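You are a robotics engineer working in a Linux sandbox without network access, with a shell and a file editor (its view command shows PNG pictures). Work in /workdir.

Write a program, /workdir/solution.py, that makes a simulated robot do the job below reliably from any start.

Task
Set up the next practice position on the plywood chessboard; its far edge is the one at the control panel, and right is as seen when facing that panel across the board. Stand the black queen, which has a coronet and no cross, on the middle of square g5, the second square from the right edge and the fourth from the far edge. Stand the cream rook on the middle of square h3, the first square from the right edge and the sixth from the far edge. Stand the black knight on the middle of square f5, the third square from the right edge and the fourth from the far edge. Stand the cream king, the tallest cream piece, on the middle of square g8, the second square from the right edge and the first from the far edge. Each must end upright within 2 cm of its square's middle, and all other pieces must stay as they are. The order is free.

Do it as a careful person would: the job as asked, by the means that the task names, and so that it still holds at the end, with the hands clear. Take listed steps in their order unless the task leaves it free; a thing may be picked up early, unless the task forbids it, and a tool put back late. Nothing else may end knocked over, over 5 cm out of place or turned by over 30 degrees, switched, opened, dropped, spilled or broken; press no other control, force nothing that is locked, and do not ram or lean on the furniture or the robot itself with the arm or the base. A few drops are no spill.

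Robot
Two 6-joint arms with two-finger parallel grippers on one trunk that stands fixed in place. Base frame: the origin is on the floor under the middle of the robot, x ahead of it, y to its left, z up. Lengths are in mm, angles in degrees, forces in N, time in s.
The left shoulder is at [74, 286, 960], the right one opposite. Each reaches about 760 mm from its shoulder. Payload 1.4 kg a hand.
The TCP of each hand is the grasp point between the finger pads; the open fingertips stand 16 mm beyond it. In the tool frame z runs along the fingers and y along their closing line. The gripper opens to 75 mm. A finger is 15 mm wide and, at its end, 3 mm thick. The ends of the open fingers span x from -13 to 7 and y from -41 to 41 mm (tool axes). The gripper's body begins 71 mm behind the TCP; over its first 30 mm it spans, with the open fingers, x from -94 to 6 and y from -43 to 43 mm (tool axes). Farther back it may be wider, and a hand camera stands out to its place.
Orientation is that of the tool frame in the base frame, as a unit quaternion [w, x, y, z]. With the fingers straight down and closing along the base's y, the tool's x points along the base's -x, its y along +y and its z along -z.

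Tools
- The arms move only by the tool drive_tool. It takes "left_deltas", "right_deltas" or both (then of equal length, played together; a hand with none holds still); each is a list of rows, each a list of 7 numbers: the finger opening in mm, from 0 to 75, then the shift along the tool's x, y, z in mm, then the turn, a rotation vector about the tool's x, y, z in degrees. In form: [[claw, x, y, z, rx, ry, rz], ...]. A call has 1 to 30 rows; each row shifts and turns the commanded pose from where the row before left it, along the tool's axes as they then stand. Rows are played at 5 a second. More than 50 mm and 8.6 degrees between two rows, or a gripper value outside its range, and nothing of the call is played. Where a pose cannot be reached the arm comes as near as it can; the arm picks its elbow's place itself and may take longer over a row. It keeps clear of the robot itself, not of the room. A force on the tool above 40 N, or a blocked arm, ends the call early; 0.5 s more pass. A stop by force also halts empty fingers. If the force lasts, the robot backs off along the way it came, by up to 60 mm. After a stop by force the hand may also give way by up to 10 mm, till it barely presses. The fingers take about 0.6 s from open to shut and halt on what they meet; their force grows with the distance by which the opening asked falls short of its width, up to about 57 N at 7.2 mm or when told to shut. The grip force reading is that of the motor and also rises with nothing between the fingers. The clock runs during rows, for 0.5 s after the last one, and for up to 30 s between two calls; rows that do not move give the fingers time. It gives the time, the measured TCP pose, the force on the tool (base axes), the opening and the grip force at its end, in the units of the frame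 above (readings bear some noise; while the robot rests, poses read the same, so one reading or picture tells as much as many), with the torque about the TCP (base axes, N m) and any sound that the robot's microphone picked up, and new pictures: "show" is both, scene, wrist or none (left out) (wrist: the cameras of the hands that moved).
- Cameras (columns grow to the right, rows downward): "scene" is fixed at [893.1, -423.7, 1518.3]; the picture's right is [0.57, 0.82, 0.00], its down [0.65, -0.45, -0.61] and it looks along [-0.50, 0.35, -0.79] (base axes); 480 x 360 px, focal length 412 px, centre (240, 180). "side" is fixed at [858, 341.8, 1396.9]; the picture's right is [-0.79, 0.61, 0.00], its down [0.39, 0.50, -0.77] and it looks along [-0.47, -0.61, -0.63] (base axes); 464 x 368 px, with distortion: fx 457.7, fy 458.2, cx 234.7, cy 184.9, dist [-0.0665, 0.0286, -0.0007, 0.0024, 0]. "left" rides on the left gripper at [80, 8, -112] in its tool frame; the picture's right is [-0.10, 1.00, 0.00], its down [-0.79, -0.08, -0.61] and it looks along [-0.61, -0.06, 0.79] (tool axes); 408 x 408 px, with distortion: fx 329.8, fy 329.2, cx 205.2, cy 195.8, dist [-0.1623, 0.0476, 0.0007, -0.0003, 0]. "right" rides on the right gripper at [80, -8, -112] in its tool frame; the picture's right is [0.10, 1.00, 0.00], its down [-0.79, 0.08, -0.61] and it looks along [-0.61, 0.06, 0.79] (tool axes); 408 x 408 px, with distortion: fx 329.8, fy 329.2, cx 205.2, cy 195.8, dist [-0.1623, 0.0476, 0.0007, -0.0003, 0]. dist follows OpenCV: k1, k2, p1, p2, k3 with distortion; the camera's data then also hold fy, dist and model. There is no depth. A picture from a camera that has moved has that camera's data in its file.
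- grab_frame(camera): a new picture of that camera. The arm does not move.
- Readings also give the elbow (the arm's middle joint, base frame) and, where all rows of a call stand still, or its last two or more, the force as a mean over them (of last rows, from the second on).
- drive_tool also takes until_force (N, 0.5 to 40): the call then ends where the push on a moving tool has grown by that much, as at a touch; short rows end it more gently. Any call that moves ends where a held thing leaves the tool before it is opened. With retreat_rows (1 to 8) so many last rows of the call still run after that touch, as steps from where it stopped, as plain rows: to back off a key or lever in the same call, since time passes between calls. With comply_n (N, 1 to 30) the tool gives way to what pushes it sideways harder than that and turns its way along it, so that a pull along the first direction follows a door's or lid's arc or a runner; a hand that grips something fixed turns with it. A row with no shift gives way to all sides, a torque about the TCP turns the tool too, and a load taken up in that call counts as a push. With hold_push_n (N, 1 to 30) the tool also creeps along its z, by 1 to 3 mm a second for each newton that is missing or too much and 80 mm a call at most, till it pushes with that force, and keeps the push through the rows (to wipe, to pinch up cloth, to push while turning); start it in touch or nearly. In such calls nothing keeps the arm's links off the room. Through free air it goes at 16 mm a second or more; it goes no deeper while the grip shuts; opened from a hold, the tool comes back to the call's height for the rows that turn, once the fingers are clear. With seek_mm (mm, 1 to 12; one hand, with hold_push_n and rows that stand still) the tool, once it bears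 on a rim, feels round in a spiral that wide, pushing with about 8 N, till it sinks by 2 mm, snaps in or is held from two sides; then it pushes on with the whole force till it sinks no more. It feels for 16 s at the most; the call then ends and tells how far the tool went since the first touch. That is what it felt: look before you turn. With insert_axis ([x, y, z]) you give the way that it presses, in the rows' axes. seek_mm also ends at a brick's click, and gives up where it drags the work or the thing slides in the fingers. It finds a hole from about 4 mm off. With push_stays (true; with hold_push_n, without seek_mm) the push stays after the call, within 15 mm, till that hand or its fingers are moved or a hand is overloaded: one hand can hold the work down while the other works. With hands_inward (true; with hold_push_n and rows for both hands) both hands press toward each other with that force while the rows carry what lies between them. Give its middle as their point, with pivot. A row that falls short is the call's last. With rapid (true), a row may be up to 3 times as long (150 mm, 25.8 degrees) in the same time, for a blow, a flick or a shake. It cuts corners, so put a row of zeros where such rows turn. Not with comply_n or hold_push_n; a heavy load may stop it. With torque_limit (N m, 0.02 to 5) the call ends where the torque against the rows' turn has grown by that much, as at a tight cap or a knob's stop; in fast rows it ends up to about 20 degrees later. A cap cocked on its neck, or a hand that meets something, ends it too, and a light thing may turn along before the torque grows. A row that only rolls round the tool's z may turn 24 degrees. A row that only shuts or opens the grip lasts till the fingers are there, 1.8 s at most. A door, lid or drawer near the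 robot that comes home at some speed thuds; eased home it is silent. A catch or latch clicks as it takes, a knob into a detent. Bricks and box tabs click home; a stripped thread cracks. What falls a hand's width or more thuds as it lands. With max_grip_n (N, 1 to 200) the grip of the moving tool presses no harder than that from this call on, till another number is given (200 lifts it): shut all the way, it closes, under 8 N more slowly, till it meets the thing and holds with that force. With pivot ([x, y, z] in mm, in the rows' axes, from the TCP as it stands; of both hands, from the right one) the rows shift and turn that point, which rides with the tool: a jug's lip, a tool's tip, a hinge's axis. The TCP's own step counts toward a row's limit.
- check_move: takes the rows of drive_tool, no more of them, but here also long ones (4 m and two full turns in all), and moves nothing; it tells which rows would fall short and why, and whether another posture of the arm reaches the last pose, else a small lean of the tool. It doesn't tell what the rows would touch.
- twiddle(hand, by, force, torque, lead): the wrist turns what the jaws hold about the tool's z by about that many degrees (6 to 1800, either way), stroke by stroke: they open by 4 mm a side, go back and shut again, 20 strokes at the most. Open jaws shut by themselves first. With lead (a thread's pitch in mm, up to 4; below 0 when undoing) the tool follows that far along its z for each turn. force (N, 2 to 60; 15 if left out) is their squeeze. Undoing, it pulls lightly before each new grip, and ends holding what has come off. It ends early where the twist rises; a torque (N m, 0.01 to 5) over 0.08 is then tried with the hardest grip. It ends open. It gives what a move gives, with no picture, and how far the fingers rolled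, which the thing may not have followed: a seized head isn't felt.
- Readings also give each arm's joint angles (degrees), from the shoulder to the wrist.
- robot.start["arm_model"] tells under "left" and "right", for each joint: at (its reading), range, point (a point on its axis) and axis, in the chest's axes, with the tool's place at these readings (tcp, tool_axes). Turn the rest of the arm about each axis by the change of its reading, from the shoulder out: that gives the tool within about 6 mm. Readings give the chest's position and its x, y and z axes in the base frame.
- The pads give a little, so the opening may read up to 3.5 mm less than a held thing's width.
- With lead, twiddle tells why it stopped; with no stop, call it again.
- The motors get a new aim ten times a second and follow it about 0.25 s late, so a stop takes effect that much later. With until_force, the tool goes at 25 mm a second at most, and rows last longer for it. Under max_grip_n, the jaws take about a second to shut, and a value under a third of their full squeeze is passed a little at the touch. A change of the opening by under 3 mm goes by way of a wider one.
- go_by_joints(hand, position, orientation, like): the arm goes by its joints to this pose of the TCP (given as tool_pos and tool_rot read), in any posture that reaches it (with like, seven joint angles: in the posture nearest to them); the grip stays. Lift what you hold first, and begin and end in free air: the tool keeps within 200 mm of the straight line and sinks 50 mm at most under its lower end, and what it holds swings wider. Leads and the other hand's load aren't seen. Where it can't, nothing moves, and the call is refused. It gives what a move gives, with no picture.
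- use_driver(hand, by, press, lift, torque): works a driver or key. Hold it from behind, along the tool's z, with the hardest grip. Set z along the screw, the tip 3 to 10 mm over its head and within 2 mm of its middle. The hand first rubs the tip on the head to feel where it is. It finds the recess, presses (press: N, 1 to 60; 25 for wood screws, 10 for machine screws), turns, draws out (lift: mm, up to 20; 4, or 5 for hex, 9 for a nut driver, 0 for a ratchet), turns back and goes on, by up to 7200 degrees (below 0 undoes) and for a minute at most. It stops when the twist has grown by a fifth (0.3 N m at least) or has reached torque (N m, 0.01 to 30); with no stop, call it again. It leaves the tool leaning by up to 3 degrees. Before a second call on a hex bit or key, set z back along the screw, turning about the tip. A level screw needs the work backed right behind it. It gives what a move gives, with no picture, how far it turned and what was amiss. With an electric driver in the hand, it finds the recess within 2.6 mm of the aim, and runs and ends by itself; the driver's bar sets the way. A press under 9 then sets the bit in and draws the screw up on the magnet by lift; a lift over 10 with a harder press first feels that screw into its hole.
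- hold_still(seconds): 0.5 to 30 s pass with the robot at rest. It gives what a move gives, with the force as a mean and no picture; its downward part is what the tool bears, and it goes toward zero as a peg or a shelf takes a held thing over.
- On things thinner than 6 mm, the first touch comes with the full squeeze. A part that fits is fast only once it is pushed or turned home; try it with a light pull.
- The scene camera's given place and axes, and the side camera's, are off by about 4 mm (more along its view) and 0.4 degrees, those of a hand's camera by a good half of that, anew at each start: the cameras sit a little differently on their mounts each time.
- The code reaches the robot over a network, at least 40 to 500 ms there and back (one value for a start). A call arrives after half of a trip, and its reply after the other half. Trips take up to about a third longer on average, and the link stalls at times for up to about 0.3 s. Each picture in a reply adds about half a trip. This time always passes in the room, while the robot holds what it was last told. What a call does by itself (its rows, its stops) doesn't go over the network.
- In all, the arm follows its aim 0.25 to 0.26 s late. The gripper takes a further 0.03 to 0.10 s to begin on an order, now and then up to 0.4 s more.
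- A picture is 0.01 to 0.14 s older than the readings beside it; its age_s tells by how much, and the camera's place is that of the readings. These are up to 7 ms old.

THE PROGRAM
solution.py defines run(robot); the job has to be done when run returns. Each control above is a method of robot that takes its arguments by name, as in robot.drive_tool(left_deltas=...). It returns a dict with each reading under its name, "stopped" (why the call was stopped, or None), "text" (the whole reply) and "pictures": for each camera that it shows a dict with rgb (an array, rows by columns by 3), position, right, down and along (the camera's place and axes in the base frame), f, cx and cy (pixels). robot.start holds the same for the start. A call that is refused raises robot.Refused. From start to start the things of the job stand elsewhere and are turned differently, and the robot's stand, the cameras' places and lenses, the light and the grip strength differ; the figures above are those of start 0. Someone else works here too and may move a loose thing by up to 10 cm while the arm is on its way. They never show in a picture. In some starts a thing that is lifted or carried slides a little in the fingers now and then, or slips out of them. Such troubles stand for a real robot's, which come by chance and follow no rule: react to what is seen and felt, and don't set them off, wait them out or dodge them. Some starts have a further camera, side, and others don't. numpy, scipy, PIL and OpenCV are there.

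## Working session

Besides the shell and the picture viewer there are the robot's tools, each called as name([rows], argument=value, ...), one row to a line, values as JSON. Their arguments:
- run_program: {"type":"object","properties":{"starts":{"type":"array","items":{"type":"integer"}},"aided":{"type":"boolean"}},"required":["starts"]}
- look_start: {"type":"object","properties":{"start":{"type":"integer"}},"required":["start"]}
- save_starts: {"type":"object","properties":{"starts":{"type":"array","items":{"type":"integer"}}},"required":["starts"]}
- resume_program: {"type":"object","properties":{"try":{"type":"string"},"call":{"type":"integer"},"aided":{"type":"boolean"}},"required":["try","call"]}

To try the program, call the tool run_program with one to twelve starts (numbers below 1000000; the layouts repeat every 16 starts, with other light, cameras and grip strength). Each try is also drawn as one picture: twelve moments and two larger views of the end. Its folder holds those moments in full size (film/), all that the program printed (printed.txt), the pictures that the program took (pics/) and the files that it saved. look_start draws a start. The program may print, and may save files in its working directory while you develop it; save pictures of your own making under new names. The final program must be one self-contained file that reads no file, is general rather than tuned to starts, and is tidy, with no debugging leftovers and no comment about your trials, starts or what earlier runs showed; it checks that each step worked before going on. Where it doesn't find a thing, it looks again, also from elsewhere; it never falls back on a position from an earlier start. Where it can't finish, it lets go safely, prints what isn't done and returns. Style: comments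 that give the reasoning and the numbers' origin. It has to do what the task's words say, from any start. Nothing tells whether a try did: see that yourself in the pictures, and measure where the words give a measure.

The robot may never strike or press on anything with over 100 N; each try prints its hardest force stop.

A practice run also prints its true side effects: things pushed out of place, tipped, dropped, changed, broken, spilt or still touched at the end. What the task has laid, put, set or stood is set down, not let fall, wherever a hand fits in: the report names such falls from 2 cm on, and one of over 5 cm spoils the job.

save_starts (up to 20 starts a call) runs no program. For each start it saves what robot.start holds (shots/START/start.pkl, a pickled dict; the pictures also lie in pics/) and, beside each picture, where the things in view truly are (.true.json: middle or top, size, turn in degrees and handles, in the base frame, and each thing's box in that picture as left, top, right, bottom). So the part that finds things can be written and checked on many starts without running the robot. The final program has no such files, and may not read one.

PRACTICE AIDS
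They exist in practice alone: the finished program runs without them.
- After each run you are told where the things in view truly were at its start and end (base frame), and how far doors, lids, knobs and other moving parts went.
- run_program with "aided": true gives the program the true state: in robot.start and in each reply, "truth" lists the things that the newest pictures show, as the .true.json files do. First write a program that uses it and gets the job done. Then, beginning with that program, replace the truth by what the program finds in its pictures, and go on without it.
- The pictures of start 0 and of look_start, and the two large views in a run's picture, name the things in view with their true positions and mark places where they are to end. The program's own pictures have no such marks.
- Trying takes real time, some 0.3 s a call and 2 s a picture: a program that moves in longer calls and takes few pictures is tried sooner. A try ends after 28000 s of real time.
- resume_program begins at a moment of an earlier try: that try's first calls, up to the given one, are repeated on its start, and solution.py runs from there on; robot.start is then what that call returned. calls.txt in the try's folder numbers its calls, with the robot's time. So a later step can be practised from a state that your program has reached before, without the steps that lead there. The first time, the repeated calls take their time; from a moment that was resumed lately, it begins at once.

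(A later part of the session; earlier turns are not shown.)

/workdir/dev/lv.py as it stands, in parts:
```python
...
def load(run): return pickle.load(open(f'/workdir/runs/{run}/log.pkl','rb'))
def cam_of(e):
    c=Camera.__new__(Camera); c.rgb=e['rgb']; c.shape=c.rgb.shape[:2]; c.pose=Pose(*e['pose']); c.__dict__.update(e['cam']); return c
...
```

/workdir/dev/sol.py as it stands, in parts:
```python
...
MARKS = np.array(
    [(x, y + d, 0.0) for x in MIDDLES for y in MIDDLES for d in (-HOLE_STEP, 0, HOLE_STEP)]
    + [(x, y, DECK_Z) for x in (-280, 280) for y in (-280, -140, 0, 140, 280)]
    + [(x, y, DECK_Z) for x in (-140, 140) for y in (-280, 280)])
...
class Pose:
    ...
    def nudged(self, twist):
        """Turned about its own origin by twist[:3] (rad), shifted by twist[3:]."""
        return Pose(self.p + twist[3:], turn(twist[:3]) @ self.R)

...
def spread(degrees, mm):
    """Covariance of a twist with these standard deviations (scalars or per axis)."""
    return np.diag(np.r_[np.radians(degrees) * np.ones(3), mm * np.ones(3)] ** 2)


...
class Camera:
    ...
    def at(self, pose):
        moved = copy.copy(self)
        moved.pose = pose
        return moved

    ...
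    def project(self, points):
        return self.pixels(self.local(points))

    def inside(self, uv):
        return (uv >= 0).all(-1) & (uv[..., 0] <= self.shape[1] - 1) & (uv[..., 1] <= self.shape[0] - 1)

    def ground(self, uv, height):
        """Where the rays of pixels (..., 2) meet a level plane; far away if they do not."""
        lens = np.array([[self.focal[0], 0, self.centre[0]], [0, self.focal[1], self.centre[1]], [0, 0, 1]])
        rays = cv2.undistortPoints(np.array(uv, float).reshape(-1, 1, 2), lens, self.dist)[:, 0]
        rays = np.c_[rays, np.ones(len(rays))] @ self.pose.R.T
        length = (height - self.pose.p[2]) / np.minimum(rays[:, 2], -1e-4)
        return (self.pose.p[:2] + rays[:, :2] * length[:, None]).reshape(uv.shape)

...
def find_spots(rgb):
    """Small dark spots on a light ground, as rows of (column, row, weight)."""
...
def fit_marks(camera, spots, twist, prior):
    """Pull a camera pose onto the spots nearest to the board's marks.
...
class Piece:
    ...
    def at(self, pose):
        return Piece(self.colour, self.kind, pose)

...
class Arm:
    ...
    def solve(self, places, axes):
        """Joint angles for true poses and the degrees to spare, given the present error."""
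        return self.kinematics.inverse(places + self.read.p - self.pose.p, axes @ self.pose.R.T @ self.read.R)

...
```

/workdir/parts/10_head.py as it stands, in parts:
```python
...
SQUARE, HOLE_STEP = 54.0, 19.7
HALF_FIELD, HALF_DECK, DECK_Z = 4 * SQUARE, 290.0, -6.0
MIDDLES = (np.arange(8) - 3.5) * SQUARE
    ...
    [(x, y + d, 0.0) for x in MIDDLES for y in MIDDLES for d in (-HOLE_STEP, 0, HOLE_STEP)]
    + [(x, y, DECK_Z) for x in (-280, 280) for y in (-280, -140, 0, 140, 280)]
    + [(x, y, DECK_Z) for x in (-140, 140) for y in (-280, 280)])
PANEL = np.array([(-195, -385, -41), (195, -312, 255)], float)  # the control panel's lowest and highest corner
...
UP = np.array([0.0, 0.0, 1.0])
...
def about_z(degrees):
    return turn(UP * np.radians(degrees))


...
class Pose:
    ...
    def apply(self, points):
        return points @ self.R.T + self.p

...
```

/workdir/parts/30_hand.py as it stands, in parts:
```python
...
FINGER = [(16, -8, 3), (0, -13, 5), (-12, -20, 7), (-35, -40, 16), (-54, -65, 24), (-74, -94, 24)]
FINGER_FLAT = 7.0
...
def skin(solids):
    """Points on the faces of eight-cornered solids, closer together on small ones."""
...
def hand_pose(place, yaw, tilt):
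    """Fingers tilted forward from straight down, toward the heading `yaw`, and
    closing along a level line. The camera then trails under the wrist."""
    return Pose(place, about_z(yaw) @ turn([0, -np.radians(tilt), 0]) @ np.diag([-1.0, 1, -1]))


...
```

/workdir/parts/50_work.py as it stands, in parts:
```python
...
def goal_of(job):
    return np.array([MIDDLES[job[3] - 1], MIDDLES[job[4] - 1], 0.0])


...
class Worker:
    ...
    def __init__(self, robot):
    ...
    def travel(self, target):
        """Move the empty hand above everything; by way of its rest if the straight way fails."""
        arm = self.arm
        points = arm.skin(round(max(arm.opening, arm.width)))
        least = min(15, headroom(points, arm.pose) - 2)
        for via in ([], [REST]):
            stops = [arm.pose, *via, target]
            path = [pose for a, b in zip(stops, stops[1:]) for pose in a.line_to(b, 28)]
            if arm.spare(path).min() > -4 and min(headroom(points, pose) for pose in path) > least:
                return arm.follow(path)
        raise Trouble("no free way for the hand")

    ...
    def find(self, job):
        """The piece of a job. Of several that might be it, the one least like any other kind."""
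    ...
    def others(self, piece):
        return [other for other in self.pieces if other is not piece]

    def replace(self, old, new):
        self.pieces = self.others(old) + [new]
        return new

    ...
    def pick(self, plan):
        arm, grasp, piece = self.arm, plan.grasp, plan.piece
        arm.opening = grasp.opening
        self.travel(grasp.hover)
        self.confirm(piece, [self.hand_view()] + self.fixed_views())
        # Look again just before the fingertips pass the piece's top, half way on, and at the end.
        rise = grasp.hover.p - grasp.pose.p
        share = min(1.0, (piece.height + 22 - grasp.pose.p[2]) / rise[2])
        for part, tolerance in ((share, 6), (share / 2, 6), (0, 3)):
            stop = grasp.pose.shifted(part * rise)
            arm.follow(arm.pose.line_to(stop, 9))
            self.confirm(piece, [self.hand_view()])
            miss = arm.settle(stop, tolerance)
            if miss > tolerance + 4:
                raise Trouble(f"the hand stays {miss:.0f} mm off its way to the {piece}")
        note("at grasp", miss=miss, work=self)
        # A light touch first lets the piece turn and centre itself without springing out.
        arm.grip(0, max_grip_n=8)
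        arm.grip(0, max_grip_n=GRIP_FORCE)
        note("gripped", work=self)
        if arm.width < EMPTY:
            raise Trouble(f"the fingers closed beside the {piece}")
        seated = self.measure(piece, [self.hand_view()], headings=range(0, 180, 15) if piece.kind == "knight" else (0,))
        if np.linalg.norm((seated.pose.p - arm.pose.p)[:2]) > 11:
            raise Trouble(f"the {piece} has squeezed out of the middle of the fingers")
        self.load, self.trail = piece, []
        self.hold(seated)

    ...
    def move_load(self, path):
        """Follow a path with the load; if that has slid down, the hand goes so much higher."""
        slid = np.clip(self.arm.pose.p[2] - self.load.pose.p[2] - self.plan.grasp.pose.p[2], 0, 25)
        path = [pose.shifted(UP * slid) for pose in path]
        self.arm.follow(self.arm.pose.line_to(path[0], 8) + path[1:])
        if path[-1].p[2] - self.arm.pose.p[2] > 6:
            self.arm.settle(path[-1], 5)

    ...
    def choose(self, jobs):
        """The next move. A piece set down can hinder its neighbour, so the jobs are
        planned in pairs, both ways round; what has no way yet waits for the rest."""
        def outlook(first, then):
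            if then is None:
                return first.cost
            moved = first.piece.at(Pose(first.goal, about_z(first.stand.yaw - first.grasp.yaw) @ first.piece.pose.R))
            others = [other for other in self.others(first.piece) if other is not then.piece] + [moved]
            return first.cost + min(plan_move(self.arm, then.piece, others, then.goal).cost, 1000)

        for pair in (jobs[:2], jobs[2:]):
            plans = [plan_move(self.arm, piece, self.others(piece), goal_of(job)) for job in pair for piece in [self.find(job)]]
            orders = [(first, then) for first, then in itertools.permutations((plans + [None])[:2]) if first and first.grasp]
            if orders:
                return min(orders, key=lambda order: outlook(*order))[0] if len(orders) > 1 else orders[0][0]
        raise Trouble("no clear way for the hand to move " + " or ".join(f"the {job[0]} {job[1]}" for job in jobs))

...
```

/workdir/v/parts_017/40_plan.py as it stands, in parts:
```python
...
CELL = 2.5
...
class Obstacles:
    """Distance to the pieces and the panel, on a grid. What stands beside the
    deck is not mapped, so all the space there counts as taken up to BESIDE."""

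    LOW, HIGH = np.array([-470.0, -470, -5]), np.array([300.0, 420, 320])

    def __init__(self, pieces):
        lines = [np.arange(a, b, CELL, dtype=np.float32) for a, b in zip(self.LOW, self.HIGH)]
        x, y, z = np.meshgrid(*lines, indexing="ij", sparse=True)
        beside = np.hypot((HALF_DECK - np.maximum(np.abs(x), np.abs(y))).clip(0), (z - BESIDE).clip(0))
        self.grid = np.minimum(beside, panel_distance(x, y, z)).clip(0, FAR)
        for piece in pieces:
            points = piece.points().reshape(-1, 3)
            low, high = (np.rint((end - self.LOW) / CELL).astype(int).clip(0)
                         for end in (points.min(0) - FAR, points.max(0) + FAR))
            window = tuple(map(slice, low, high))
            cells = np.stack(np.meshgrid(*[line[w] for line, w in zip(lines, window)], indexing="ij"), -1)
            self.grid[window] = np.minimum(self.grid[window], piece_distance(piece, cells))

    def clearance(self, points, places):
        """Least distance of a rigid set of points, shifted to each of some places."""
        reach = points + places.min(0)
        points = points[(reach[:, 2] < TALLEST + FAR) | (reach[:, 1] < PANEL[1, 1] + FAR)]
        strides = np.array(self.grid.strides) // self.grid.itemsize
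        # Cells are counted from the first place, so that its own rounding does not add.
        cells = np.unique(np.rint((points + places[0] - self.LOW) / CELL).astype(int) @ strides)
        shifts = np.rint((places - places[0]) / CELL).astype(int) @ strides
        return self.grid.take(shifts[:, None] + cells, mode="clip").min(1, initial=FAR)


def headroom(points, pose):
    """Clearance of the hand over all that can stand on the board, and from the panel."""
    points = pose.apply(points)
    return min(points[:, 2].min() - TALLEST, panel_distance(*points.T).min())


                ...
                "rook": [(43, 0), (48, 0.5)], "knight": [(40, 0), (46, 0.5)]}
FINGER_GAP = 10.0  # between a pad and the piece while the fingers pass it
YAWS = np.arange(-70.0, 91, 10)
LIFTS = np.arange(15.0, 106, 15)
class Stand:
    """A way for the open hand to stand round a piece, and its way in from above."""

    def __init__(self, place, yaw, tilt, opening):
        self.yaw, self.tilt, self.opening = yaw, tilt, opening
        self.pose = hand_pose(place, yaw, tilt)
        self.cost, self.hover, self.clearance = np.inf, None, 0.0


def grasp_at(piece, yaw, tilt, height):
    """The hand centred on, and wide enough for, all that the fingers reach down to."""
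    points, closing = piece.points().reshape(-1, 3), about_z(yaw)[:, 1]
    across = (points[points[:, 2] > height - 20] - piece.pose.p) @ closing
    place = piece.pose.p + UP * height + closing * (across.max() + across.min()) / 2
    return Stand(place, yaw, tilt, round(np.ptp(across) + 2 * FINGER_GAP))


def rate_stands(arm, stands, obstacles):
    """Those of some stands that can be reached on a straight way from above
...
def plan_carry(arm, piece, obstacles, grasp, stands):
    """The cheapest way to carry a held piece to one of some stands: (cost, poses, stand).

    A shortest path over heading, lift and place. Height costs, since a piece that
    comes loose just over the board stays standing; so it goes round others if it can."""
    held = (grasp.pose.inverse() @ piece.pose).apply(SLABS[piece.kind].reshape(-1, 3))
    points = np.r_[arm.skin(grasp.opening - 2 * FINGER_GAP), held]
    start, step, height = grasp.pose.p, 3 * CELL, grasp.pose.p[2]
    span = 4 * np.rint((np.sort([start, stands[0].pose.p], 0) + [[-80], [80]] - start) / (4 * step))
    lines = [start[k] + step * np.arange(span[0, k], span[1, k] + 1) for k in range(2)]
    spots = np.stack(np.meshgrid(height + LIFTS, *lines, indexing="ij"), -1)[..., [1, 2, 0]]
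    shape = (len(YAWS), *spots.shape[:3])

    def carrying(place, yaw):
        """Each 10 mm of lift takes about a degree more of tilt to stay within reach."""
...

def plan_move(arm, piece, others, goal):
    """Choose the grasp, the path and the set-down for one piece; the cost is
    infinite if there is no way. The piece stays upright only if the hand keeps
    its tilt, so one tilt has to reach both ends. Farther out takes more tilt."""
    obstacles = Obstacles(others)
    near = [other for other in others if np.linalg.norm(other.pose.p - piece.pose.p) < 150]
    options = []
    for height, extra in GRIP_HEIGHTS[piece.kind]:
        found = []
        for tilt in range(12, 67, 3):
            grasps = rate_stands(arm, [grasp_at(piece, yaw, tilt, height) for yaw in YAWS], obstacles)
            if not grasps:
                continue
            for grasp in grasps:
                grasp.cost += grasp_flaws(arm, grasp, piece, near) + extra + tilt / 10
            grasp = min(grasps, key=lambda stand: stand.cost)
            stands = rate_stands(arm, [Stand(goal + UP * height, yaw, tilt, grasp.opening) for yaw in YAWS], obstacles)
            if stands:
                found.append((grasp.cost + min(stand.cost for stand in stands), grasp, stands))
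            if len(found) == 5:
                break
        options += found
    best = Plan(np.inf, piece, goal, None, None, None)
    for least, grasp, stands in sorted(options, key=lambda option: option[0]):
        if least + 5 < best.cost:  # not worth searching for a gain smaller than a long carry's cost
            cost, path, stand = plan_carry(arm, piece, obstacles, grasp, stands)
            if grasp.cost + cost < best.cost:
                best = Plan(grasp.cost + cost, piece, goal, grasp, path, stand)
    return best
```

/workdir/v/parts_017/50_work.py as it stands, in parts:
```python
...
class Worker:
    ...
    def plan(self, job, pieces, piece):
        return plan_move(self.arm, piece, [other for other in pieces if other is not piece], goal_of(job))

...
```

```bash
cd /workdir && cat dev/build.py dev/rec.py dev/sm.py dev/tr.sh dev/kn.py dev/held.py dev/t11.py dev/lv.py dev/inject.py; ls runs | tail -30
```

```text
import glob,sys
src=''.join(open(f).read().rstrip('\n')+'\n\n\n' for f in sorted(glob.glob('/workdir/parts/*.py'))).rstrip('\n')+'\n'
open('/workdir/dev/sol.py','w').write(src)
if len(sys.argv)>1:
    extra=''.join('\n\n'+open(f).read() for f in sys.argv[1:] if f!='final')
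    open('/workdir/solution.py','w').write(src+extra)
import pickle, time, traceback
np.set_printoptions(precision=1, suppress=True, linewidth=200)
LOG = []; TRACE = []; STATE = {}
def tr(*a):
    TRACE.append('%6.1f ' % STATE.get('t', 0) + ' '.join(str(x) for x in a))
def true_of(piece):
    T = STATE.get('truth') or []
    name = ('white ' if piece.colour == 'cream' else 'black ') + piece.kind
    t = [t for t in T if t['name'] == name]
    if not t or 'o' not in STATE: return ''
    t = min(t, key=lambda t: np.linalg.norm(np.array(t['centre']) - STATE['o'] - piece.middle))
    return 'TRUE %s z%s tilt %s yaw %s' % ((np.array(t['centre']) - STATE['o'])[:2], t['foot_top_z'][0] - STATE['o'][2], t['tilt'], t['yaw'])
def note(what, **k):
    if what == 'locate':
        tr('locate %.0f' % k['score'], np.degrees(k['twist'][:3]), k['twist'][3:])
    elif what == 'swing':
        if k['by'] > 2: tr('swing', k['by'])
    elif what == 'play':
        a = k['arm']; tr('  play ->', a.pose.p, 'el', a.angles[2], 'lag', a.aim - a.angles, 'w', a.width, 'gf', a.reply[a.hand + '_grip_force'], 'F', a.reply[a.hand + '_ft_force'], a.reply['stopped'] or '', a.reply.get('sound') or '')
    elif what == 'view':
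        v = k['view']; w = k['work']
        LOG.append(dict(t=STATE.get('t'), rgb=v.camera.rgb, cam={n: getattr(v.camera, n) for n in ('focal', 'centre', 'dist')}, pose=(v.camera.pose.p, v.camera.pose.R), valid=np.packbits(v.valid), truth=STATE.get('truth'), width=w.arm.width,
                        name=k['name'], load=[i for i, p in enumerate(w.pieces) if p is w.load], hand=(w.arm.pose.p, w.arm.pose.R), mount=(w.arm.mount.p, w.arm.mount.R), pieces=[(p.colour, p.kind, p.pose.p, p.pose.R) for p in w.pieces]))
        tr('view #%d' % (len(LOG) - 1))
    elif what == 'map':
        w = k['work']; tr('map', len(w.pieces), 'views', len(w.views))
        for job in JOBS:
            for p in w.pieces:
                if (p.colour, p.kind) == job[:2]: tr('    ', p, p.pose.p, '%.0f' % np.degrees(turn_vector(p.pose.R))[2], support(p, w.others(p), w.views), 'margin %.0f' % (likeness(p, w.others(p), w.views) - max(likeness(Piece(p.colour, n, p.pose), w.others(p), w.views) for n in PROFILES if n != p.kind)), true_of(p))
    elif what == 'measure':
        tr('held' if k['load'] else 'confirm', k['piece'], k['piece'].pose.p, 'shift', k['found'].pose.p - k['piece'].pose.p, 'g %.0f a %.0f b %.0f' % (k['gain'], k['area'], k['better']), true_of(k['piece']))
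    elif what == 'plan':
        pl = k['plan']; g = pl.grasp
        tr('PLAN', pl.piece, pl.piece.pose.p, 'cost %.1f' % pl.cost, *(['tilt', g.tilt, 'h', g.pose.p[2], 'yaw', g.yaw, '->', pl.stand.yaw, 'open', g.opening, 'clear %.0f %.0f' % (g.clearance, pl.stand.clearance), 'n', len(pl.path), 'lift %.0f' % (max(q.p[2] for q in pl.path) - g.pose.p[2])] if g else []))
    else:
        tr(what, *['%s=%s' % (n, v) for n, v in k.items() if n != 'work'])
class Spy:
    def __init__(s, robot): s.r = robot; s.Refused = robot.Refused; s.start = robot.start; s.see(robot.start)
    def see(s, o):
        STATE['t'] = o.get('t', STATE.get('t', 0))
        if o.get('truth'):
            STATE['truth'] = o['truth']
            g = [t for t in o['truth'] if t['name'] == 'square g five']
            if g and 'o' not in STATE: STATE['o'] = np.array(g[0]['top']) + (135, 27, 0)
        return o
    def __getattr__(s, n): return lambda **k: s.see(getattr(s.r, n)(**k))
_run = run
def run(robot):
    t0 = time.process_time()
    try: _run(Spy(robot))
    except Exception:
        tr(traceback.format_exc()); print(traceback.format_exc()[-600:])
    tr('cpu', time.process_time() - t0)
    open('trace.txt', 'w').write('\n'.join(TRACE) + '\n')
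    pickle.dump((STATE.get('o'), LOG), open('log.pkl', 'wb'))
import sys,pickle,re,glob,numpy as np
for d in sorted(sum([glob.glob('/workdir/runs/'+a+'*') for a in sys.argv[1:]],[])):
    T=open(d+'/trace.txt').read().splitlines(); o,L=pickle.load(open(d+'/log.pkl','rb'))
    print('==',d.split('/')[-1],'views',len(L),set(e['name'] for e in L),T[-1])
    # truth jumps of pieces not in the hand
    last={}
    for i,e in enumerate(L):
        for t in e['truth'] or []:
            if t['name'] in('black queen','white king','white rook','black knight'):
                first=[u for u in e['truth'] if u['name']==t['name']][0]
                if t is not first: continue
                c=np.array(t['centre'])-o; n=t['name']
                load=[e['pieces'][k][:2] for k in e['load']]
                if n in last and np.linalg.norm(c-last[n][0])>6 and not load and not last[n][1]:
                    print('   MOVED',n,last[n][0][:2],'->',c[:2],'tilt',t['tilt'],'t',last[n][2],e['t'],'view',i,'hand',last[n][3].round(),e['hand'][0].round())
                last[n]=(c,load,e['t'],e['hand'][0])
    miss=np.array([[float(x) for x in re.search(r'miss=\[([^\]]*)\]',l).group(1).split()] for l in T if 'followed' in l])
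    print('   follow miss mean',miss[10:].mean(0).round(1),'sd',miss[10:].std(0).round(1),'max',abs(miss[10:]).max(0),'sag',[l for l in T if 'followed' in l][-1].split('sag=')[1])
    print('   grasp miss',[round(float(l.split('=')[1]),1) for l in T if 'at grasp' in l],'widths',[re.search(r' w (\S+)',T[i-1]).group(1) for i,l in enumerate(T) if 'gripped' in l],'lifts',[re.search(r' z(\S+) tilt',l).group(1)[:-2] for l in T if ' held ' in l and 'TRUE' in l])
    for l in T:
        if 'TROUBLE' in l or 'NEWS' in l or ('windows' in l and 'found=[]' not in l) or 'Error' in l: print('  ',l[:230])
        if 'PLAN' in l: print('  ',re.sub(' +',' ',l)[:150])
#!/bin/bash
# tr.sh run t0 t1
awk -v a=$2 -v b=$3 '$1>=a && $1<=b' /workdir/runs/$1/trace.txt | grep -v -e 'locate' | sed -e 's/ lag \[[^]]*\]//' -e 's/ sag=.*//' -e 's/  */ /g' | awk '/play/{p=$0; next} /view #/{v=v" "$3; next} /followed|settled|gripped/{print p, "|", $0; next} {print v, $0; v=""}' | sed -e 's/ play -> //' -e 's/| *[0-9.]* /| /' | cut -c1-180
import sys,glob; sys.path.insert(0,'/workdir/dev')
from lv import *
def wrap(a): return (a+180)%360-180
rows=[]
for d in sorted(sum([glob.glob('/workdir/runs/'+a+'*') for a in sys.argv[1:]],[])):
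    run=d.split('/')[-1]; o,L=load(run); H=[e for e in L if e['name']=='hand']
    def st(e):
        h=Pose(*e['hand']); t=[t for t in e['truth'] or [] if t['name']=='black knight']
        if not t: return None
        t=t[0]; rel=np.array(t['centre'])-o-h.p; f=np.cross(h.R[:,1],UP); yaw=np.degrees(np.arctan2(f[1],f[0]))
        return dict(hd=wrap(t['yaw']-yaw),fw=rel@f,sd=rel@h.R[:,1],h=h.p[2]-(t['foot_top_z'][0]-o[2]),w=e['width'],tilt=np.degrees(np.arccos(-h.R[2,2])),t=t['tilt'])
    S=[st(e) for e in H]
    for i in range(1,len(H)):
        a,b=S[i-1],S[i]
        if a and b and np.hypot(a['fw'],a['sd'])<9 and a['h']<52 and b['w']<a['w']-8 and not H[i-1]['load']:
            j=i
            while j+1<len(H) and H[j+1]['load'] and S[j+1] and S[j+1]['w']>1: j+=1
            c=S[j]; rows.append((a['hd'],f"{run:12s} tilt {a['tilt']:.0f} h {b['h']:.0f} | heading {a['hd']:5.0f} {b['hd']:5.0f} {c['hd']:5.0f} | fw {a['fw']:4.0f} {b['fw']:4.0f} {c['fw']:4.0f} | w {b['w']:.1f} {c['w']:.1f} | end tilt {c['t']} h {c['h']:.0f}"))
for _,r in sorted(rows): print(r)
import sys,glob; sys.path.insert(0,'/workdir/dev')
from lv import *
np.set_printoptions(precision=0,suppress=True,linewidth=220)
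for d in sorted(sum([glob.glob('/workdir/runs/'+a+'*') for a in sys.argv[1:]],[])):
    run=d.split('/')[-1]; o,L=load(run); rows={}
    for i,e in enumerate(L):
        if e.get('name','hand' if e['rgb'].shape[0]==408 else '')=='hand' and e['load']:
            c,k=e['pieces'][e['load'][0]][:2]; h=Pose(*e['hand'])
            t=[t for t in e['truth'] or [] if t['name']==('white ' if c=='cream' else 'black ')+k]
            if t:
                t=min(t,key=lambda t:np.linalg.norm(np.array(t['centre'])-o-h.p)); rel=np.array(t['centre'])-o-h.p
                f=np.cross(h.R[:,1],UP); rows.setdefault(k,[]).append((rel@f,rel@h.R[:,1],rel[2],t['tilt'],e['width']))
    print(run,' | '.join(f"{k} drift{np.ptp(np.array(r)[:,:3],axis=0)} tilt {max(x[3] for x in r)} dw {np.ptp([x[4] for x in r]):.1f}" for k,r in rows.items()))
import sys,time,pickle; sys.path.insert(0,'/workdir/dev')
import sol,cam
from t4 import *
sol.note=lambda *a,**k:None
class R: pass
base=[Piece(p.colour,p.kind,p.pose) for p in pickle.load(open('v/views.pkl','rb'))[1][3]]
def layout(i):
    st=pickle.load(open(f'shots/{i}/start.pkl','rb')); T=cam.truth(i); o=cam.board_centre(T); r=R(); r.start=st
    ps=[p for p in base if not any((p.colour,p.kind)==j[:2] for j in JOBS)]; tg={}
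    for colour,kind,name,a,b in JOBS:
        t=[t for t in T if t['name']==('white ' if colour=='cream' else 'black ')+kind][0]
        tg[kind]=(Piece(colour,kind,Pose(np.r_[t['centre'][:2]-o[:2],0],about_z(t['yaw']))),np.array([MIDDLES[a-1],MIDDLES[b-1],0]))
    return Arm(r,'right',Pose(o),st),ps,tg
def show(pl,t0):
    p=pl.piece
    if not pl.grasp: print('  ',p,'NO WAY','t %.1f'%(time.time()-t0)); return
    g=pl.grasp; print('  ',p,p.pose.p[:2].round(),'cost %.1f'%pl.cost,'tilt',g.tilt,'h',g.pose.p[2],'yaw',g.yaw,'->',pl.stand.yaw,'open',g.opening,'clear %.0f %.0f'%(g.clearance,pl.stand.clearance),'n',len(pl.path),'lift %.0f'%(max(q.p[2] for q in pl.path)-g.pose.p[2]),'t %.1f'%(time.time()-t0),flush=True)
if __name__=='__main__':
  for i in map(int,sys.argv[1:]):
    arm,ps,tg=layout(i); print(i)
    for order in (['queen','knight','rook','king'],['knight','queen']):
        cur={k:v[0] for k,v in tg.items()}
        for k in order:
            t0=time.time(); pl=plan_move(arm,cur[k],ps+[v for kk,v in cur.items() if kk!=k],tg[k][1]); show(pl,t0)
            cur[k]=cur[k].at(Pose(tg[k][1],about_z(pl.stand.yaw-pl.grasp.yaw)@cur[k].pose.R if pl.grasp else None))
# usage: lv.py run idx...  -> picture | cream evidence with outlines
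import sys,pickle; sys.path.insert(0,'/workdir/dev')
import numpy as np, cv2
import sol
from sol import *
sol.note=lambda *a,**k:None
def load(run): return pickle.load(open(f'/workdir/runs/{run}/log.pkl','rb'))
def cam_of(e):
    c=Camera.__new__(Camera); c.rgb=e['rgb']; c.shape=c.rgb.shape[:2]; c.pose=Pose(*e['pose']); c.__dict__.update(e['cam']); return c
def view_of(e,known=None):
    c=cam_of(e); valid=np.unpackbits(e['valid'])[:c.shape[0]*c.shape[1]].reshape(c.shape)>0
    return View(c,~valid,pieces_of(e) if known is None else known)
def pieces_of(e): return [Piece(c,k,Pose(p,R)) for c,k,p,R in e['pieces']]
def draw(img,v,pieces,col=(255,0,0)):
    for p in pieces:
        d=p.outline(v)
        if d is None: continue
        cs,_=cv2.findContours((d[1]>.5).astype(np.uint8),cv2.RETR_EXTERNAL,cv2.CHAIN_APPROX_NONE)
        cv2.drawContours(img,[c+d[0] for c in cs],-1,col,1)
if __name__=='__main__':
    o,L=load(sys.argv[1]); tiles=[]
    for i in map(int,sys.argv[2:]):
        e=L[i]; v=view_of(e); a=np.clip(v.camera.rgb*(200/np.percentile(v.camera.rgb,97)),0,255).astype(np.uint8)
        ev=np.dstack([127+127*v.evidence['cream'],127+127*v.evidence['cream'],127+127*v.evidence['black']]).astype(np.uint8)
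        draw(ev,v,pieces_of(e))
        t=np.vstack([cv2.resize(x,(340,340),interpolation=cv2.INTER_AREA) for x in (a,ev)]); cv2.putText(t,str(i),(5,20),0,.6,(0,255,0),2); tiles.append(t)
    cv2.imwrite('/workdir/v/lv.png',np.hstack(tiles)[...,::-1])
import random
_move_load = Worker.move_load
DONE = set()
def _ml(self, path):
    kind = self.load.kind
    if kind not in DONE and len(self.trail) > 3 and len(path) > 3 and random.random() < 0.6:
        DONE.add(kind); k = random.randint(2, len(path) - 1); mode = random.random() < 0.5
        _move_load(self, path[:k])
        self.arm.opening = self.arm.width + 8; self.arm.play([self.arm.aim]); self.arm.opening = 0; self.arm.play([self.arm.aim])
        tr('INJECT', kind, 'stop' if mode else 'silent'); print('inject', kind, mode)
        if mode:
            self.arm.aim = self.arm.aim
            raise Trouble('the move was cut short: injected')
        return _move_load(self, path[k:])
    return _move_load(self, path)
Worker.move_load = _ml
013_start3
014_start3
015_start3
016_start0
016_start1
016_start2
016_start4
017_start6
017_start7
017_start8
017_start9
018_start10
018_start11
018_start12
018_start13
018_start14
018_start15
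018_start17
018_start18
018_start7
018_start8
019_start10
019_start12
019_start13
019_start14
019_start15
019_start24
020_start11
020_start19
020_start22
```

```bash
cd /workdir && export OMP_NUM_THREADS=1 && python3 dev/build.py dev/rec.py && python3 dev/kn.py 016 017 018 019 020 && python3 dev/held.py 017 018 019 020
```

```text
019_start15  tilt 45 h 38 | heading  -176  -175  -175 | fw   -2   -1   -2 | w 18.7 18.7 | end tilt 0 h 38
016_start0   tilt 45 h 39 | heading  -169  -179  -179 | fw    0   -2   -2 | w 16.5 16.5 | end tilt 0 h 39
020_start22  tilt 45 h 33 | heading  -164  -172  -172 | fw   -3   -4   -5 | w 18.7 12.9 | end tilt 0 h 54
017_start6   tilt 45 h 38 | heading  -164  -179  -180 | fw   -3   -5   -6 | w 16.4 16.4 | end tilt 0 h 38
017_start7   tilt 48 h 35 | heading  -153  -174  -174 | fw   -1   -2   -4 | w 18.2 18.2 | end tilt 0 h 35
017_start8   tilt 45 h 44 | heading  -153  -178  -179 | fw   -4  -11  -10 | w 12.9 12.9 | end tilt 1 h 44
019_start24  tilt 45 h 38 | heading  -153  -177  -178 | fw   -4   -8   -9 | w 13.9 13.7 | end tilt 1 h 38
017_start9   tilt 42 h 37 | heading   -32   -18    -6 | fw    0   -4   -6 | w 16.7 13.9 | end tilt 7 h 41
020_start19  tilt 46 h 46 | heading   -14   -14   -15 | fw   -2    1    1 | w 15.8 15.6 | end tilt 0 h 46
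019_start13  tilt 42 h 44 | heading    -4    -4    -4 | fw    2    2    3 | w 17.7 17.7 | end tilt 1 h 44
019_start10  tilt 39 h 37 | heading    -2     0     0 | fw    0   -0   -0 | w 19.6 19.6 | end tilt 0 h 37
020_start19  tilt 42 h 45 | heading    18    14     6 | fw    1   -1    7 | w 15.6 13.4 | end tilt 1 h 58
016_start4   tilt 45 h 46 | heading    23    10    10 | fw    4   -1   -1 | w 14.7 14.7 | end tilt 1 h 46
019_start10  tilt 42 h 45 | heading    54    -2    -2 | fw   -0  -12  -12 | w 11.9 11.9 | end tilt 2 h 45
019_start12  tilt 42 h 44 | heading    95    95    94 | fw   -1   -1   -1 | w 29.8 29.8 | end tilt 0 h 44
016_start0   tilt 45 h 47 | heading   112  -179  -179 | fw    1  -20  -20 | w 8.8 8.7 | end tilt 1 h 47
016_start2   tilt 42 h 42 | heading   114   115   116 | fw   -2   -1   -0 | w 30.8 30.8 | end tilt 1 h 42
019_start14  tilt 39 h 34 | heading   154   173  -180 | fw   -4   -5   -8 | w 17.9 15.9 | end tilt 1 h 35
020_start11  tilt 42 h 37 | heading   161  -178  -178 | fw   -2   -8  -12 | w 14.0 11.5 | end tilt 2 h 40
016_start1   tilt 48 h 37 | heading   163   173   172 | fw   -1   -1   -2 | w 19.0 19.0 | end tilt 1 h 38
020_start11  tilt 42 h 44 | heading   178  -180   180 | fw   -1   -2   -3 | w 14.3 14.0 | end tilt 1 h 44
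020_start22  tilt 39 h 37 | heading   180   180  -180 | fw   -2   -2   -2 | w 18.7 18.7 | end tilt 0 h 37
017_start6 knight drift[0. 1. 1.] tilt 1 dw 0.0 | rook drift[1. 1. 1.] tilt 2 dw 0.0 | queen drift[1. 1. 0.] tilt 2 dw 0.0 | king drift[2. 3. 3.] tilt 3 dw 0.0
017_start7 knight drift[1. 1. 1.] tilt 1 dw 0.0 | rook drift[1. 0. 1.] tilt 1 dw 0.0 | queen drift[1. 1. 1.] tilt 1 dw 0.0
017_start8 knight drift[1. 0. 1.] tilt 1 dw 0.4 | rook drift[1. 1. 1.] tilt 1 dw 0.0 | queen drift[1. 2. 2.] tilt 1 dw 0.0
017_start9 knight drift[4. 1. 4.] tilt 7 dw 2.8 | rook drift[1. 1. 1.] tilt 1 dw 0.0 | queen drift[1. 3. 2.] tilt 2 dw 0.0 | king drift[2. 3. 2.] tilt 1 dw 0.0
018_start10 
018_start11 
018_start12 
018_start13 
018_start14 
018_start15 
018_start17 
018_start18 
018_start7 
018_start8 
019_start10 queen drift[1. 1. 1.] tilt 1 dw 0.0 | knight drift[1. 1. 1.] tilt 1 dw 0.0 | rook drift[1. 1. 1.] tilt 3 dw 0.0 | king drift[1. 2. 1.] tilt 1 dw 0.0
019_start12 queen drift[0. 0. 1.] tilt 1 dw 0.0 | knight drift[1. 1. 1.] tilt 1 dw 0.0 | king drift[1. 2. 2.] tilt 1 dw 0.0 | rook drift[1. 1. 1.] tilt 2 dw 0.2
019_start13 knight drift[1. 1. 1.] tilt 1 dw 0.0 | rook drift[1. 1. 1.] tilt 1 dw 0.0 | queen drift[1. 1. 0.] tilt 1 dw 0.0 | king drift[2. 4. 2.] tilt 2 dw 0.0
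019_start14 queen drift[1. 1. 1.] tilt 2 dw 0.0 | knight drift[2. 1. 2.] tilt 2 dw 2.0 | rook drift[1. 1. 1.] tilt 0 dw 0.0 | king drift[3. 4. 2.] tilt 1 dw 0.0
019_start15 knight drift[1. 1. 1.] tilt 1 dw 0.0 | rook drift[1. 1. 1.] tilt 1 dw 0.0 | queen drift[1. 1. 1.] tilt 1 dw 0.1 | king drift[1. 2. 2.] tilt 4 dw 0.2
019_start24 knight drift[1. 1. 1.] tilt 1 dw 0.0 | rook drift[1. 1. 1.] tilt 1 dw 0.0 | queen drift[1. 1. 0.] tilt 2 dw 0.0 | king drift[1. 1. 1.] tilt 1 dw 0.0
020_start11 knight drift[10.  8. 27.] tilt 2 dw 14.3 | rook drift[47.  1. 43.] tilt 108 dw 15.9 | queen drift[ 3.  1. 24.] tilt 1 dw 3.9 | king drift[ 6.  2. 27.] tilt 1 dw 19.3
020_start19 queen drift[1. 0. 1.] tilt 1 dw 0.0 | knight drift[ 9.  2. 15.] tilt 3 dw 2.4 | rook drift[ 2.  1. 18.] tilt 4 dw 1.2 | king drift[ 8.  4. 26.] tilt 2 dw 5.0
020_start22 knight drift[ 4.  2. 22.] tilt 1 dw 5.8 | rook drift[ 2.  1. 18.] tilt 2 dw 1.5 | queen drift[ 2.  2. 17.] tilt 2 dw 3.1 | king drift[ 2.  0. 31.] tilt 4 dw 19.1
```

```bash
cd /workdir && export OMP_NUM_THREADS=1 && cp -r parts v/parts_020 && cat > dev/t24.py <<'E'
import sys,glob; sys.path.insert(0,'/workdir/dev')
from lv import *
# triangulate the rim marks, with camera poses fitted to the field's holes only
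rim=sol.MARKS[sol.MARKS[:,2]<0].copy(); sol.MARKS=sol.MARKS[sol.MARKS[:,2]==0]
rays={i:[] for i in range(len(rim))}
for run in ['019_start10','019_start13','019_start24']:
    o,L=load(run)
    for e in L[:60]:
        c=cam_of(e); sp=find_spots(c.rgb)
        s,tw,_=fit_marks(c,sp,np.zeros(6),np.linalg.inv(spread(1,6)))
        if s<25: continue
        c=c.at(c.pose.nudged(tw)); uv=c.project(rim)
        for i in np.flatnonzero(c.inside(uv)):
            d=np.linalg.norm(sp[:,:2]-uv[i],axis=1); k=d.argmin()
            if d[k]<6:
                g=np.r_[c.ground(sp[k:k+1,:2],-6)[0],-6]; r=g-c.pose.p; rays[i].append((c.pose.p,r/np.linalg.norm(r),np.linalg.norm(r)))
for i,R in rays.items():
    if len(R)>3:
        A=sum((np.eye(3)-np.outer(r,r))/l**2 for p,r,l in R); b=sum((np.eye(3)-np.outer(r,r))@p/l**2 for p,r,l in R)
        print(rim[i],len(R),np.linalg.solve(A,b).round(1))
E
python3 dev/t24.py
```

```text
[-280. -280.   -6.] 44 [-281.  -282.2   -9.1]
[-280. -140.   -6.] 47 [-282.1 -141.1   -8.7]
[-280.    0.   -6.] 48 [-281.7    1.2   -8.2]
[-280.  140.   -6.] 46 [-282.3  141.1   -9.7]
[-280.  280.   -6.] 44 [-281.   283.3   -9. ]
[ 280. -280.   -6.] 12 [ 283.1 -281.9  -10.6]
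[ 280. -140.   -6.] 41 [ 284.3 -141.6   -9.6]
[280.   0.  -6.] 37 [281.9   0.7  -8.8]
[280. 140.  -6.] 31 [281.5 139.6  -8.5]
[280. 280.  -6.] 11 [269.5 271.4  -1.7]
[-140. -280.   -6.] 73 [-141.1 -282.1   -9.5]
[-140.  280.   -6.] 58 [-141.5  282.7   -9.4]
[ 140. -280.   -6.] 19 [ 140.  -281.5   -9.7]
[140. 280.  -6.] 43 [140.9 282.1  -9.5]
```

View /workdir/start0/pics/000_scene.png

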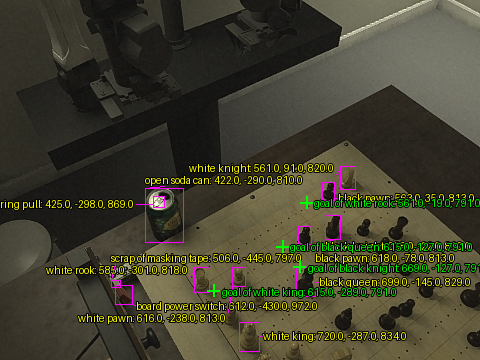

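```bash
cd /workdir && export OMP_NUM_THREADS=1 && python3 - <<'E'
import re
def sub(f,a,b,n=1):
    s=open(f).read(); assert s.count(a)>=1,(f,a); open(f,'w').write(s.replace(a,b))
H,P,A,L,W=['parts/'+x for x in ('10_head.py','20_pieces.py','30_hand.py','40_plan.py','50_work.py')]
sub(H,"4 * SQUARE, 290.0, -6.0","4 * SQUARE, 290.0, -10.0")
sub(H,"for x in (-280, 280) for y in (-280, -140, 0, 140, 280)]","for x in (-282, 282) for y in (-282, -141, 0, 141, 282)]")
sub(H,"for x in (-140, 140) for y in (-280, 280)])","for x in (-141, 141) for y in (-282, 282)])")
sub(L,'''FINGER_GAP = 10.0  # between a pad and the piece while the fingers pass it
''','''# Between a pad and the piece while the fingers pass it; the narrower is for a tight spot.
FINGER_GAPS = (10.0, 6.0)
''')
sub(L,'''def grasp_at(piece, yaw, tilt, height):
    """The hand centred on, and wide enough for, all that the fingers reach down to."""
    points, closing = piece.points().reshape(-1, 3), about_z(yaw)[:, 1]
    across = (points[points[:, 2] > height - 20] - piece.pose.p) @ closing
    place = piece.pose.p + UP * height + closing * (across.max() + across.min()) / 2
    return Stand(place, yaw, tilt, round(np.ptp(across) + 2 * FINGER_GAP))
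''','''def grasp_at(piece, yaw, tilt, height, gap):
    """The hand centred on, and wide enough for, all that the fingers reach down to.

    A knight is thickest low down on its axis, and a pad that bears beside that
    squeezes it out. So the fingertips' lowest corner is brought onto the axis."""
    points = piece.points().reshape(-1, 3) - piece.pose.p
    across = points[points[:, 2] > height - 20] @ about_z(yaw)[:, 1]
    corner = hand_pose((0, 0, 0), 0, tilt).apply(np.array([FINGER_FLAT, 0, FINGER[0][0]]))
    offset = (-corner[0] if piece.kind == "knight" else 0.0, (across.max() + across.min()) / 2, height)
    return Stand(piece.pose.p + about_z(yaw) @ offset, yaw, tilt, round(np.ptp(across) + 2 * gap))
''')
sub(L,"arm.skin(grasp.opening - 2 * FINGER_GAP), held]","arm.skin(grasp.opening - 2 * FINGER_GAPS[0]), held]")
sub(L,"def plan_move(arm, piece, others, goal):","def plan_move(arm, piece, others, goal, gap):")
sub(L,"grasp_at(piece, yaw, tilt, height) for","grasp_at(piece, yaw, tilt, height, gap) for")
sub(L,'''            stands = rate_stands(arm, [Stand(goal + UP * height, yaw, tilt, grasp.opening) for yaw in YAWS], obstacles)
''','''            stands = rate_stands(arm, [Stand(goal + about_z(yaw - grasp.yaw) @ (grasp.pose.p - piece.pose.p), yaw, tilt,
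                                             grasp.opening) for yaw in YAWS], obstacles)
''')
sub(W,"least = min(15, headroom(points, arm.pose) - 2)","least = min(15, headroom(points, arm.pose) - 2, headroom(points, target) - 2)")
sub(W,'''        if np.linalg.norm((seated.pose.p - arm.pose.p)[:2]) > 11:
''','''        if np.linalg.norm((seated.pose.p - arm.pose.p - piece.pose.p + grasp.pose.p)[:2]) > 11:
''')
sub(W,'''        """Follow a path with the load; if that has slid down, the hand goes so much higher."""
        slid = np.clip(self.arm.pose.p[2] - self.load.pose.p[2] - self.plan.grasp.pose.p[2], 0, 25)
''','''        """Follow a path with the load; if that hangs lower than planned, the hand goes so much higher."""
        planned = self.plan.grasp.pose.p[2] - self.plan.piece.pose.p[2]
        slid = np.clip(self.arm.pose.p[2] - self.load.pose.p[2] - planned, -3, 25)
''')
sub(W,"then.piece, others, then.goal).cost","then.piece, others, then.goal, gap).cost")
sub(W,'''        for pair in (jobs[:2], jobs[2:]):
            plans = [plan_move(self.arm, piece, self.others(piece), goal_of(job)) for job in pair for piece in [self.find(job)]]
''','''        for gap, pair in itertools.product(FINGER_GAPS, (jobs[:2], jobs[2:])):
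            plans = [plan_move(self.arm, piece, self.others(piece), goal_of(job), gap)
                     for job, piece in zip(pair, map(self.find, pair))]
''')
E
grep -n "height" parts/40_plan.py
```

```text
15:        heights, *edges = zip(*HORSE)
16:        back, front, half = (np.interp(z, heights, edge, left=0, right=0) for edge in edges)
94:def grasp_at(piece, yaw, tilt, height, gap):
100:    across = points[points[:, 2] > height - 20] @ about_z(yaw)[:, 1]
102:    offset = (-corner[0] if piece.kind == "knight" else 0.0, (across.max() + across.min()) / 2, height)
113:        # A nearly straight arm holds its height poorly.
147:    start, step, height = grasp.pose.p, 3 * CELL, grasp.pose.p[2]
150:    spots = np.stack(np.meshgrid(height + LIFTS, *lines, indexing="ij"), -1)[..., [1, 2, 0]]
155:        return hand_pose(place, yaw, grasp.tilt + (place[2] - height - LIFTS[0]) / 10)
219:    for height, extra in GRIP_HEIGHTS[piece.kind]:
222:            grasps = rate_stands(arm, [grasp_at(piece, yaw, tilt, height, gap) for yaw in YAWS], obstacles)
```

```bash
cd /workdir && export OMP_NUM_THREADS=1 && cat > dev/ed.py <<'E'
H,P,A,L,W=['/workdir/parts/'+x for x in ('10_head.py','20_pieces.py','30_hand.py','40_plan.py','50_work.py')]
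def sub(f,a,b):
    s=open(f).read(); assert s.count(a)==1,(f,s.count(a),a); open(f,'w').write(s.replace(a,b))
E
python3 - <<'E'
import sys; sys.path.insert(0,'dev')
from ed import *
sub(L,'''    def __init__(self, place, yaw, tilt, opening):
        self.yaw, self.tilt, self.opening = yaw, tilt, opening
''','''    def __init__(self, place, yaw, tilt, width, gap):
        self.yaw, self.tilt, self.width, self.opening = yaw, tilt, width, width + 2 * gap
''')
sub(L,"round(np.ptp(across) + 2 * gap))","round(np.ptp(across)), gap)")
sub(L,"arm.skin(grasp.opening - 2 * FINGER_GAPS[0]), held]","arm.skin(grasp.width), held]")
sub(L,'''            stands = rate_stands(arm, [Stand(goal + about_z(yaw - grasp.yaw) @ (grasp.pose.p - piece.pose.p), yaw, tilt,
                                             grasp.opening) for yaw in YAWS], obstacles)
''','''            offset = (grasp.pose.p - piece.pose.p) @ about_z(grasp.yaw)
            stands = rate_stands(arm, [Stand(goal + about_z(yaw) @ offset, yaw, tilt, grasp.width, gap)
                                       for yaw in YAWS], obstacles)
''')
sub(L,"start, step, height = grasp.pose.p, 3 * CELL, grasp.pose.p[2]","start, step, height = grasp.pose.p, 3 * CELL, stands[0].pose.p[2]")
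sub(L,"np.array([-470.0, -470, -5])","np.array([-470.0, -470, -15])")
E
python3 dev/build.py dev/rec.py && sed -i 's/tg\[k\]\[1\]); show/tg[k][1],10); show/' dev/t11.py && (python3 dev/t11.py 0 1 2 3 > v/a.txt & python3 dev/t11.py 4 5 6 7 > v/b.txt; wait; grep -e knight -e NO -e '^[0-9]' v/a.txt v/b.txt | cut -d: -f2-)
```

```text
0
   black knight [-112.   78.] cost 16.3 tilt 48 h 46.0 yaw 0.0 -> 0.0 open 50 clear 12 10 n 52 lift 15 t 2.4
   black knight [-112.   78.] cost 13.6 tilt 48 h 40.0 yaw 0.0 -> 0.0 open 51 clear 12 14 n 39 lift 15 t 2.8
1
   black knight [-126.   95.] cost 11.7 tilt 42 h 46.0 yaw 30.0 -> 0.0 open 43 clear 17 14 n 47 lift 15 t 2.2
   black knight [-126.   95.] cost 9.0 tilt 45 h 40.0 yaw 30.0 -> 30.0 open 45 clear 20 19 n 32 lift 15 t 2.5
2
   black knight [-127.  107.] cost 16.1 tilt 42 h 46.0 yaw 30.0 -> 10.0 open 53 clear 20 14 n 48 lift 15 t 2.6
   black knight [-127.  107.] cost 14.5 tilt 39 h 40.0 yaw 30.0 -> 20.0 open 53 clear 18 14 n 34 lift 15 t 2.1
3
   black knight [-112.   85.] cost 11.3 tilt 48 h 46.0 yaw 50.0 -> 0.0 open 35 clear 26 11 n 46 lift 15 t 2.7
   black knight [-112.   85.] cost 8.5 tilt 48 h 40.0 yaw 50.0 -> -10.0 open 38 clear 20 19 n 34 lift 15 t 2.8
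4
   black knight [-128.  115.] cost 10.8 tilt 42 h 46.0 yaw 50.0 -> 0.0 open 42 clear 24 14 n 48 lift 15 t 2.4
   black knight [-128.  115.] cost 9.0 tilt 48 h 40.0 yaw 60.0 -> -20.0 open 40 clear 20 16 n 36 lift 15 t 2.6
5
   black knight [-133.   94.] cost 11.5 tilt 48 h 46.0 yaw 60.0 -> 0.0 open 40 clear 26 12 n 45 lift 15 t 2.6
   black knight [-133.   94.] cost 8.5 tilt 48 h 40.0 yaw 60.0 -> 30.0 open 42 clear 20 19 n 29 lift 15 t 2.5
6
   black knight [-130.   73.] cost 10.0 tilt 42 h 46.0 yaw 60.0 -> 0.0 open 39 clear 21 14 n 42 lift 15 t 2.7
   black knight [-130.   73.] cost 8.0 tilt 42 h 40.0 yaw 60.0 -> 20.0 open 41 clear 16 19 n 28 lift 15 t 2.6
7
   black knight [-141.   66.] cost 11.3 tilt 42 h 46.0 yaw 70.0 -> 0.0 open 43 clear 15 15 n 42 lift 15 t 2.6
   black knight [-141.   66.] cost 10.0 tilt 42 h 46.0 yaw 70.0 -> 0.0 open 43 clear 15 18 n 29 lift 15 t 2.5
```

```bash
cd /workdir && python3 dev/build.py dev/rec.py && grep -c -i inject solution.py; grep -n "corner\[0\]" solution.py; ls runs | tail -3
```

```text
0
1020:    offset = (-corner[0] if piece.kind == "knight" else 0.0, (across.max() + across.min()) / 2, height)
020_start11
020_start19
020_start22
```

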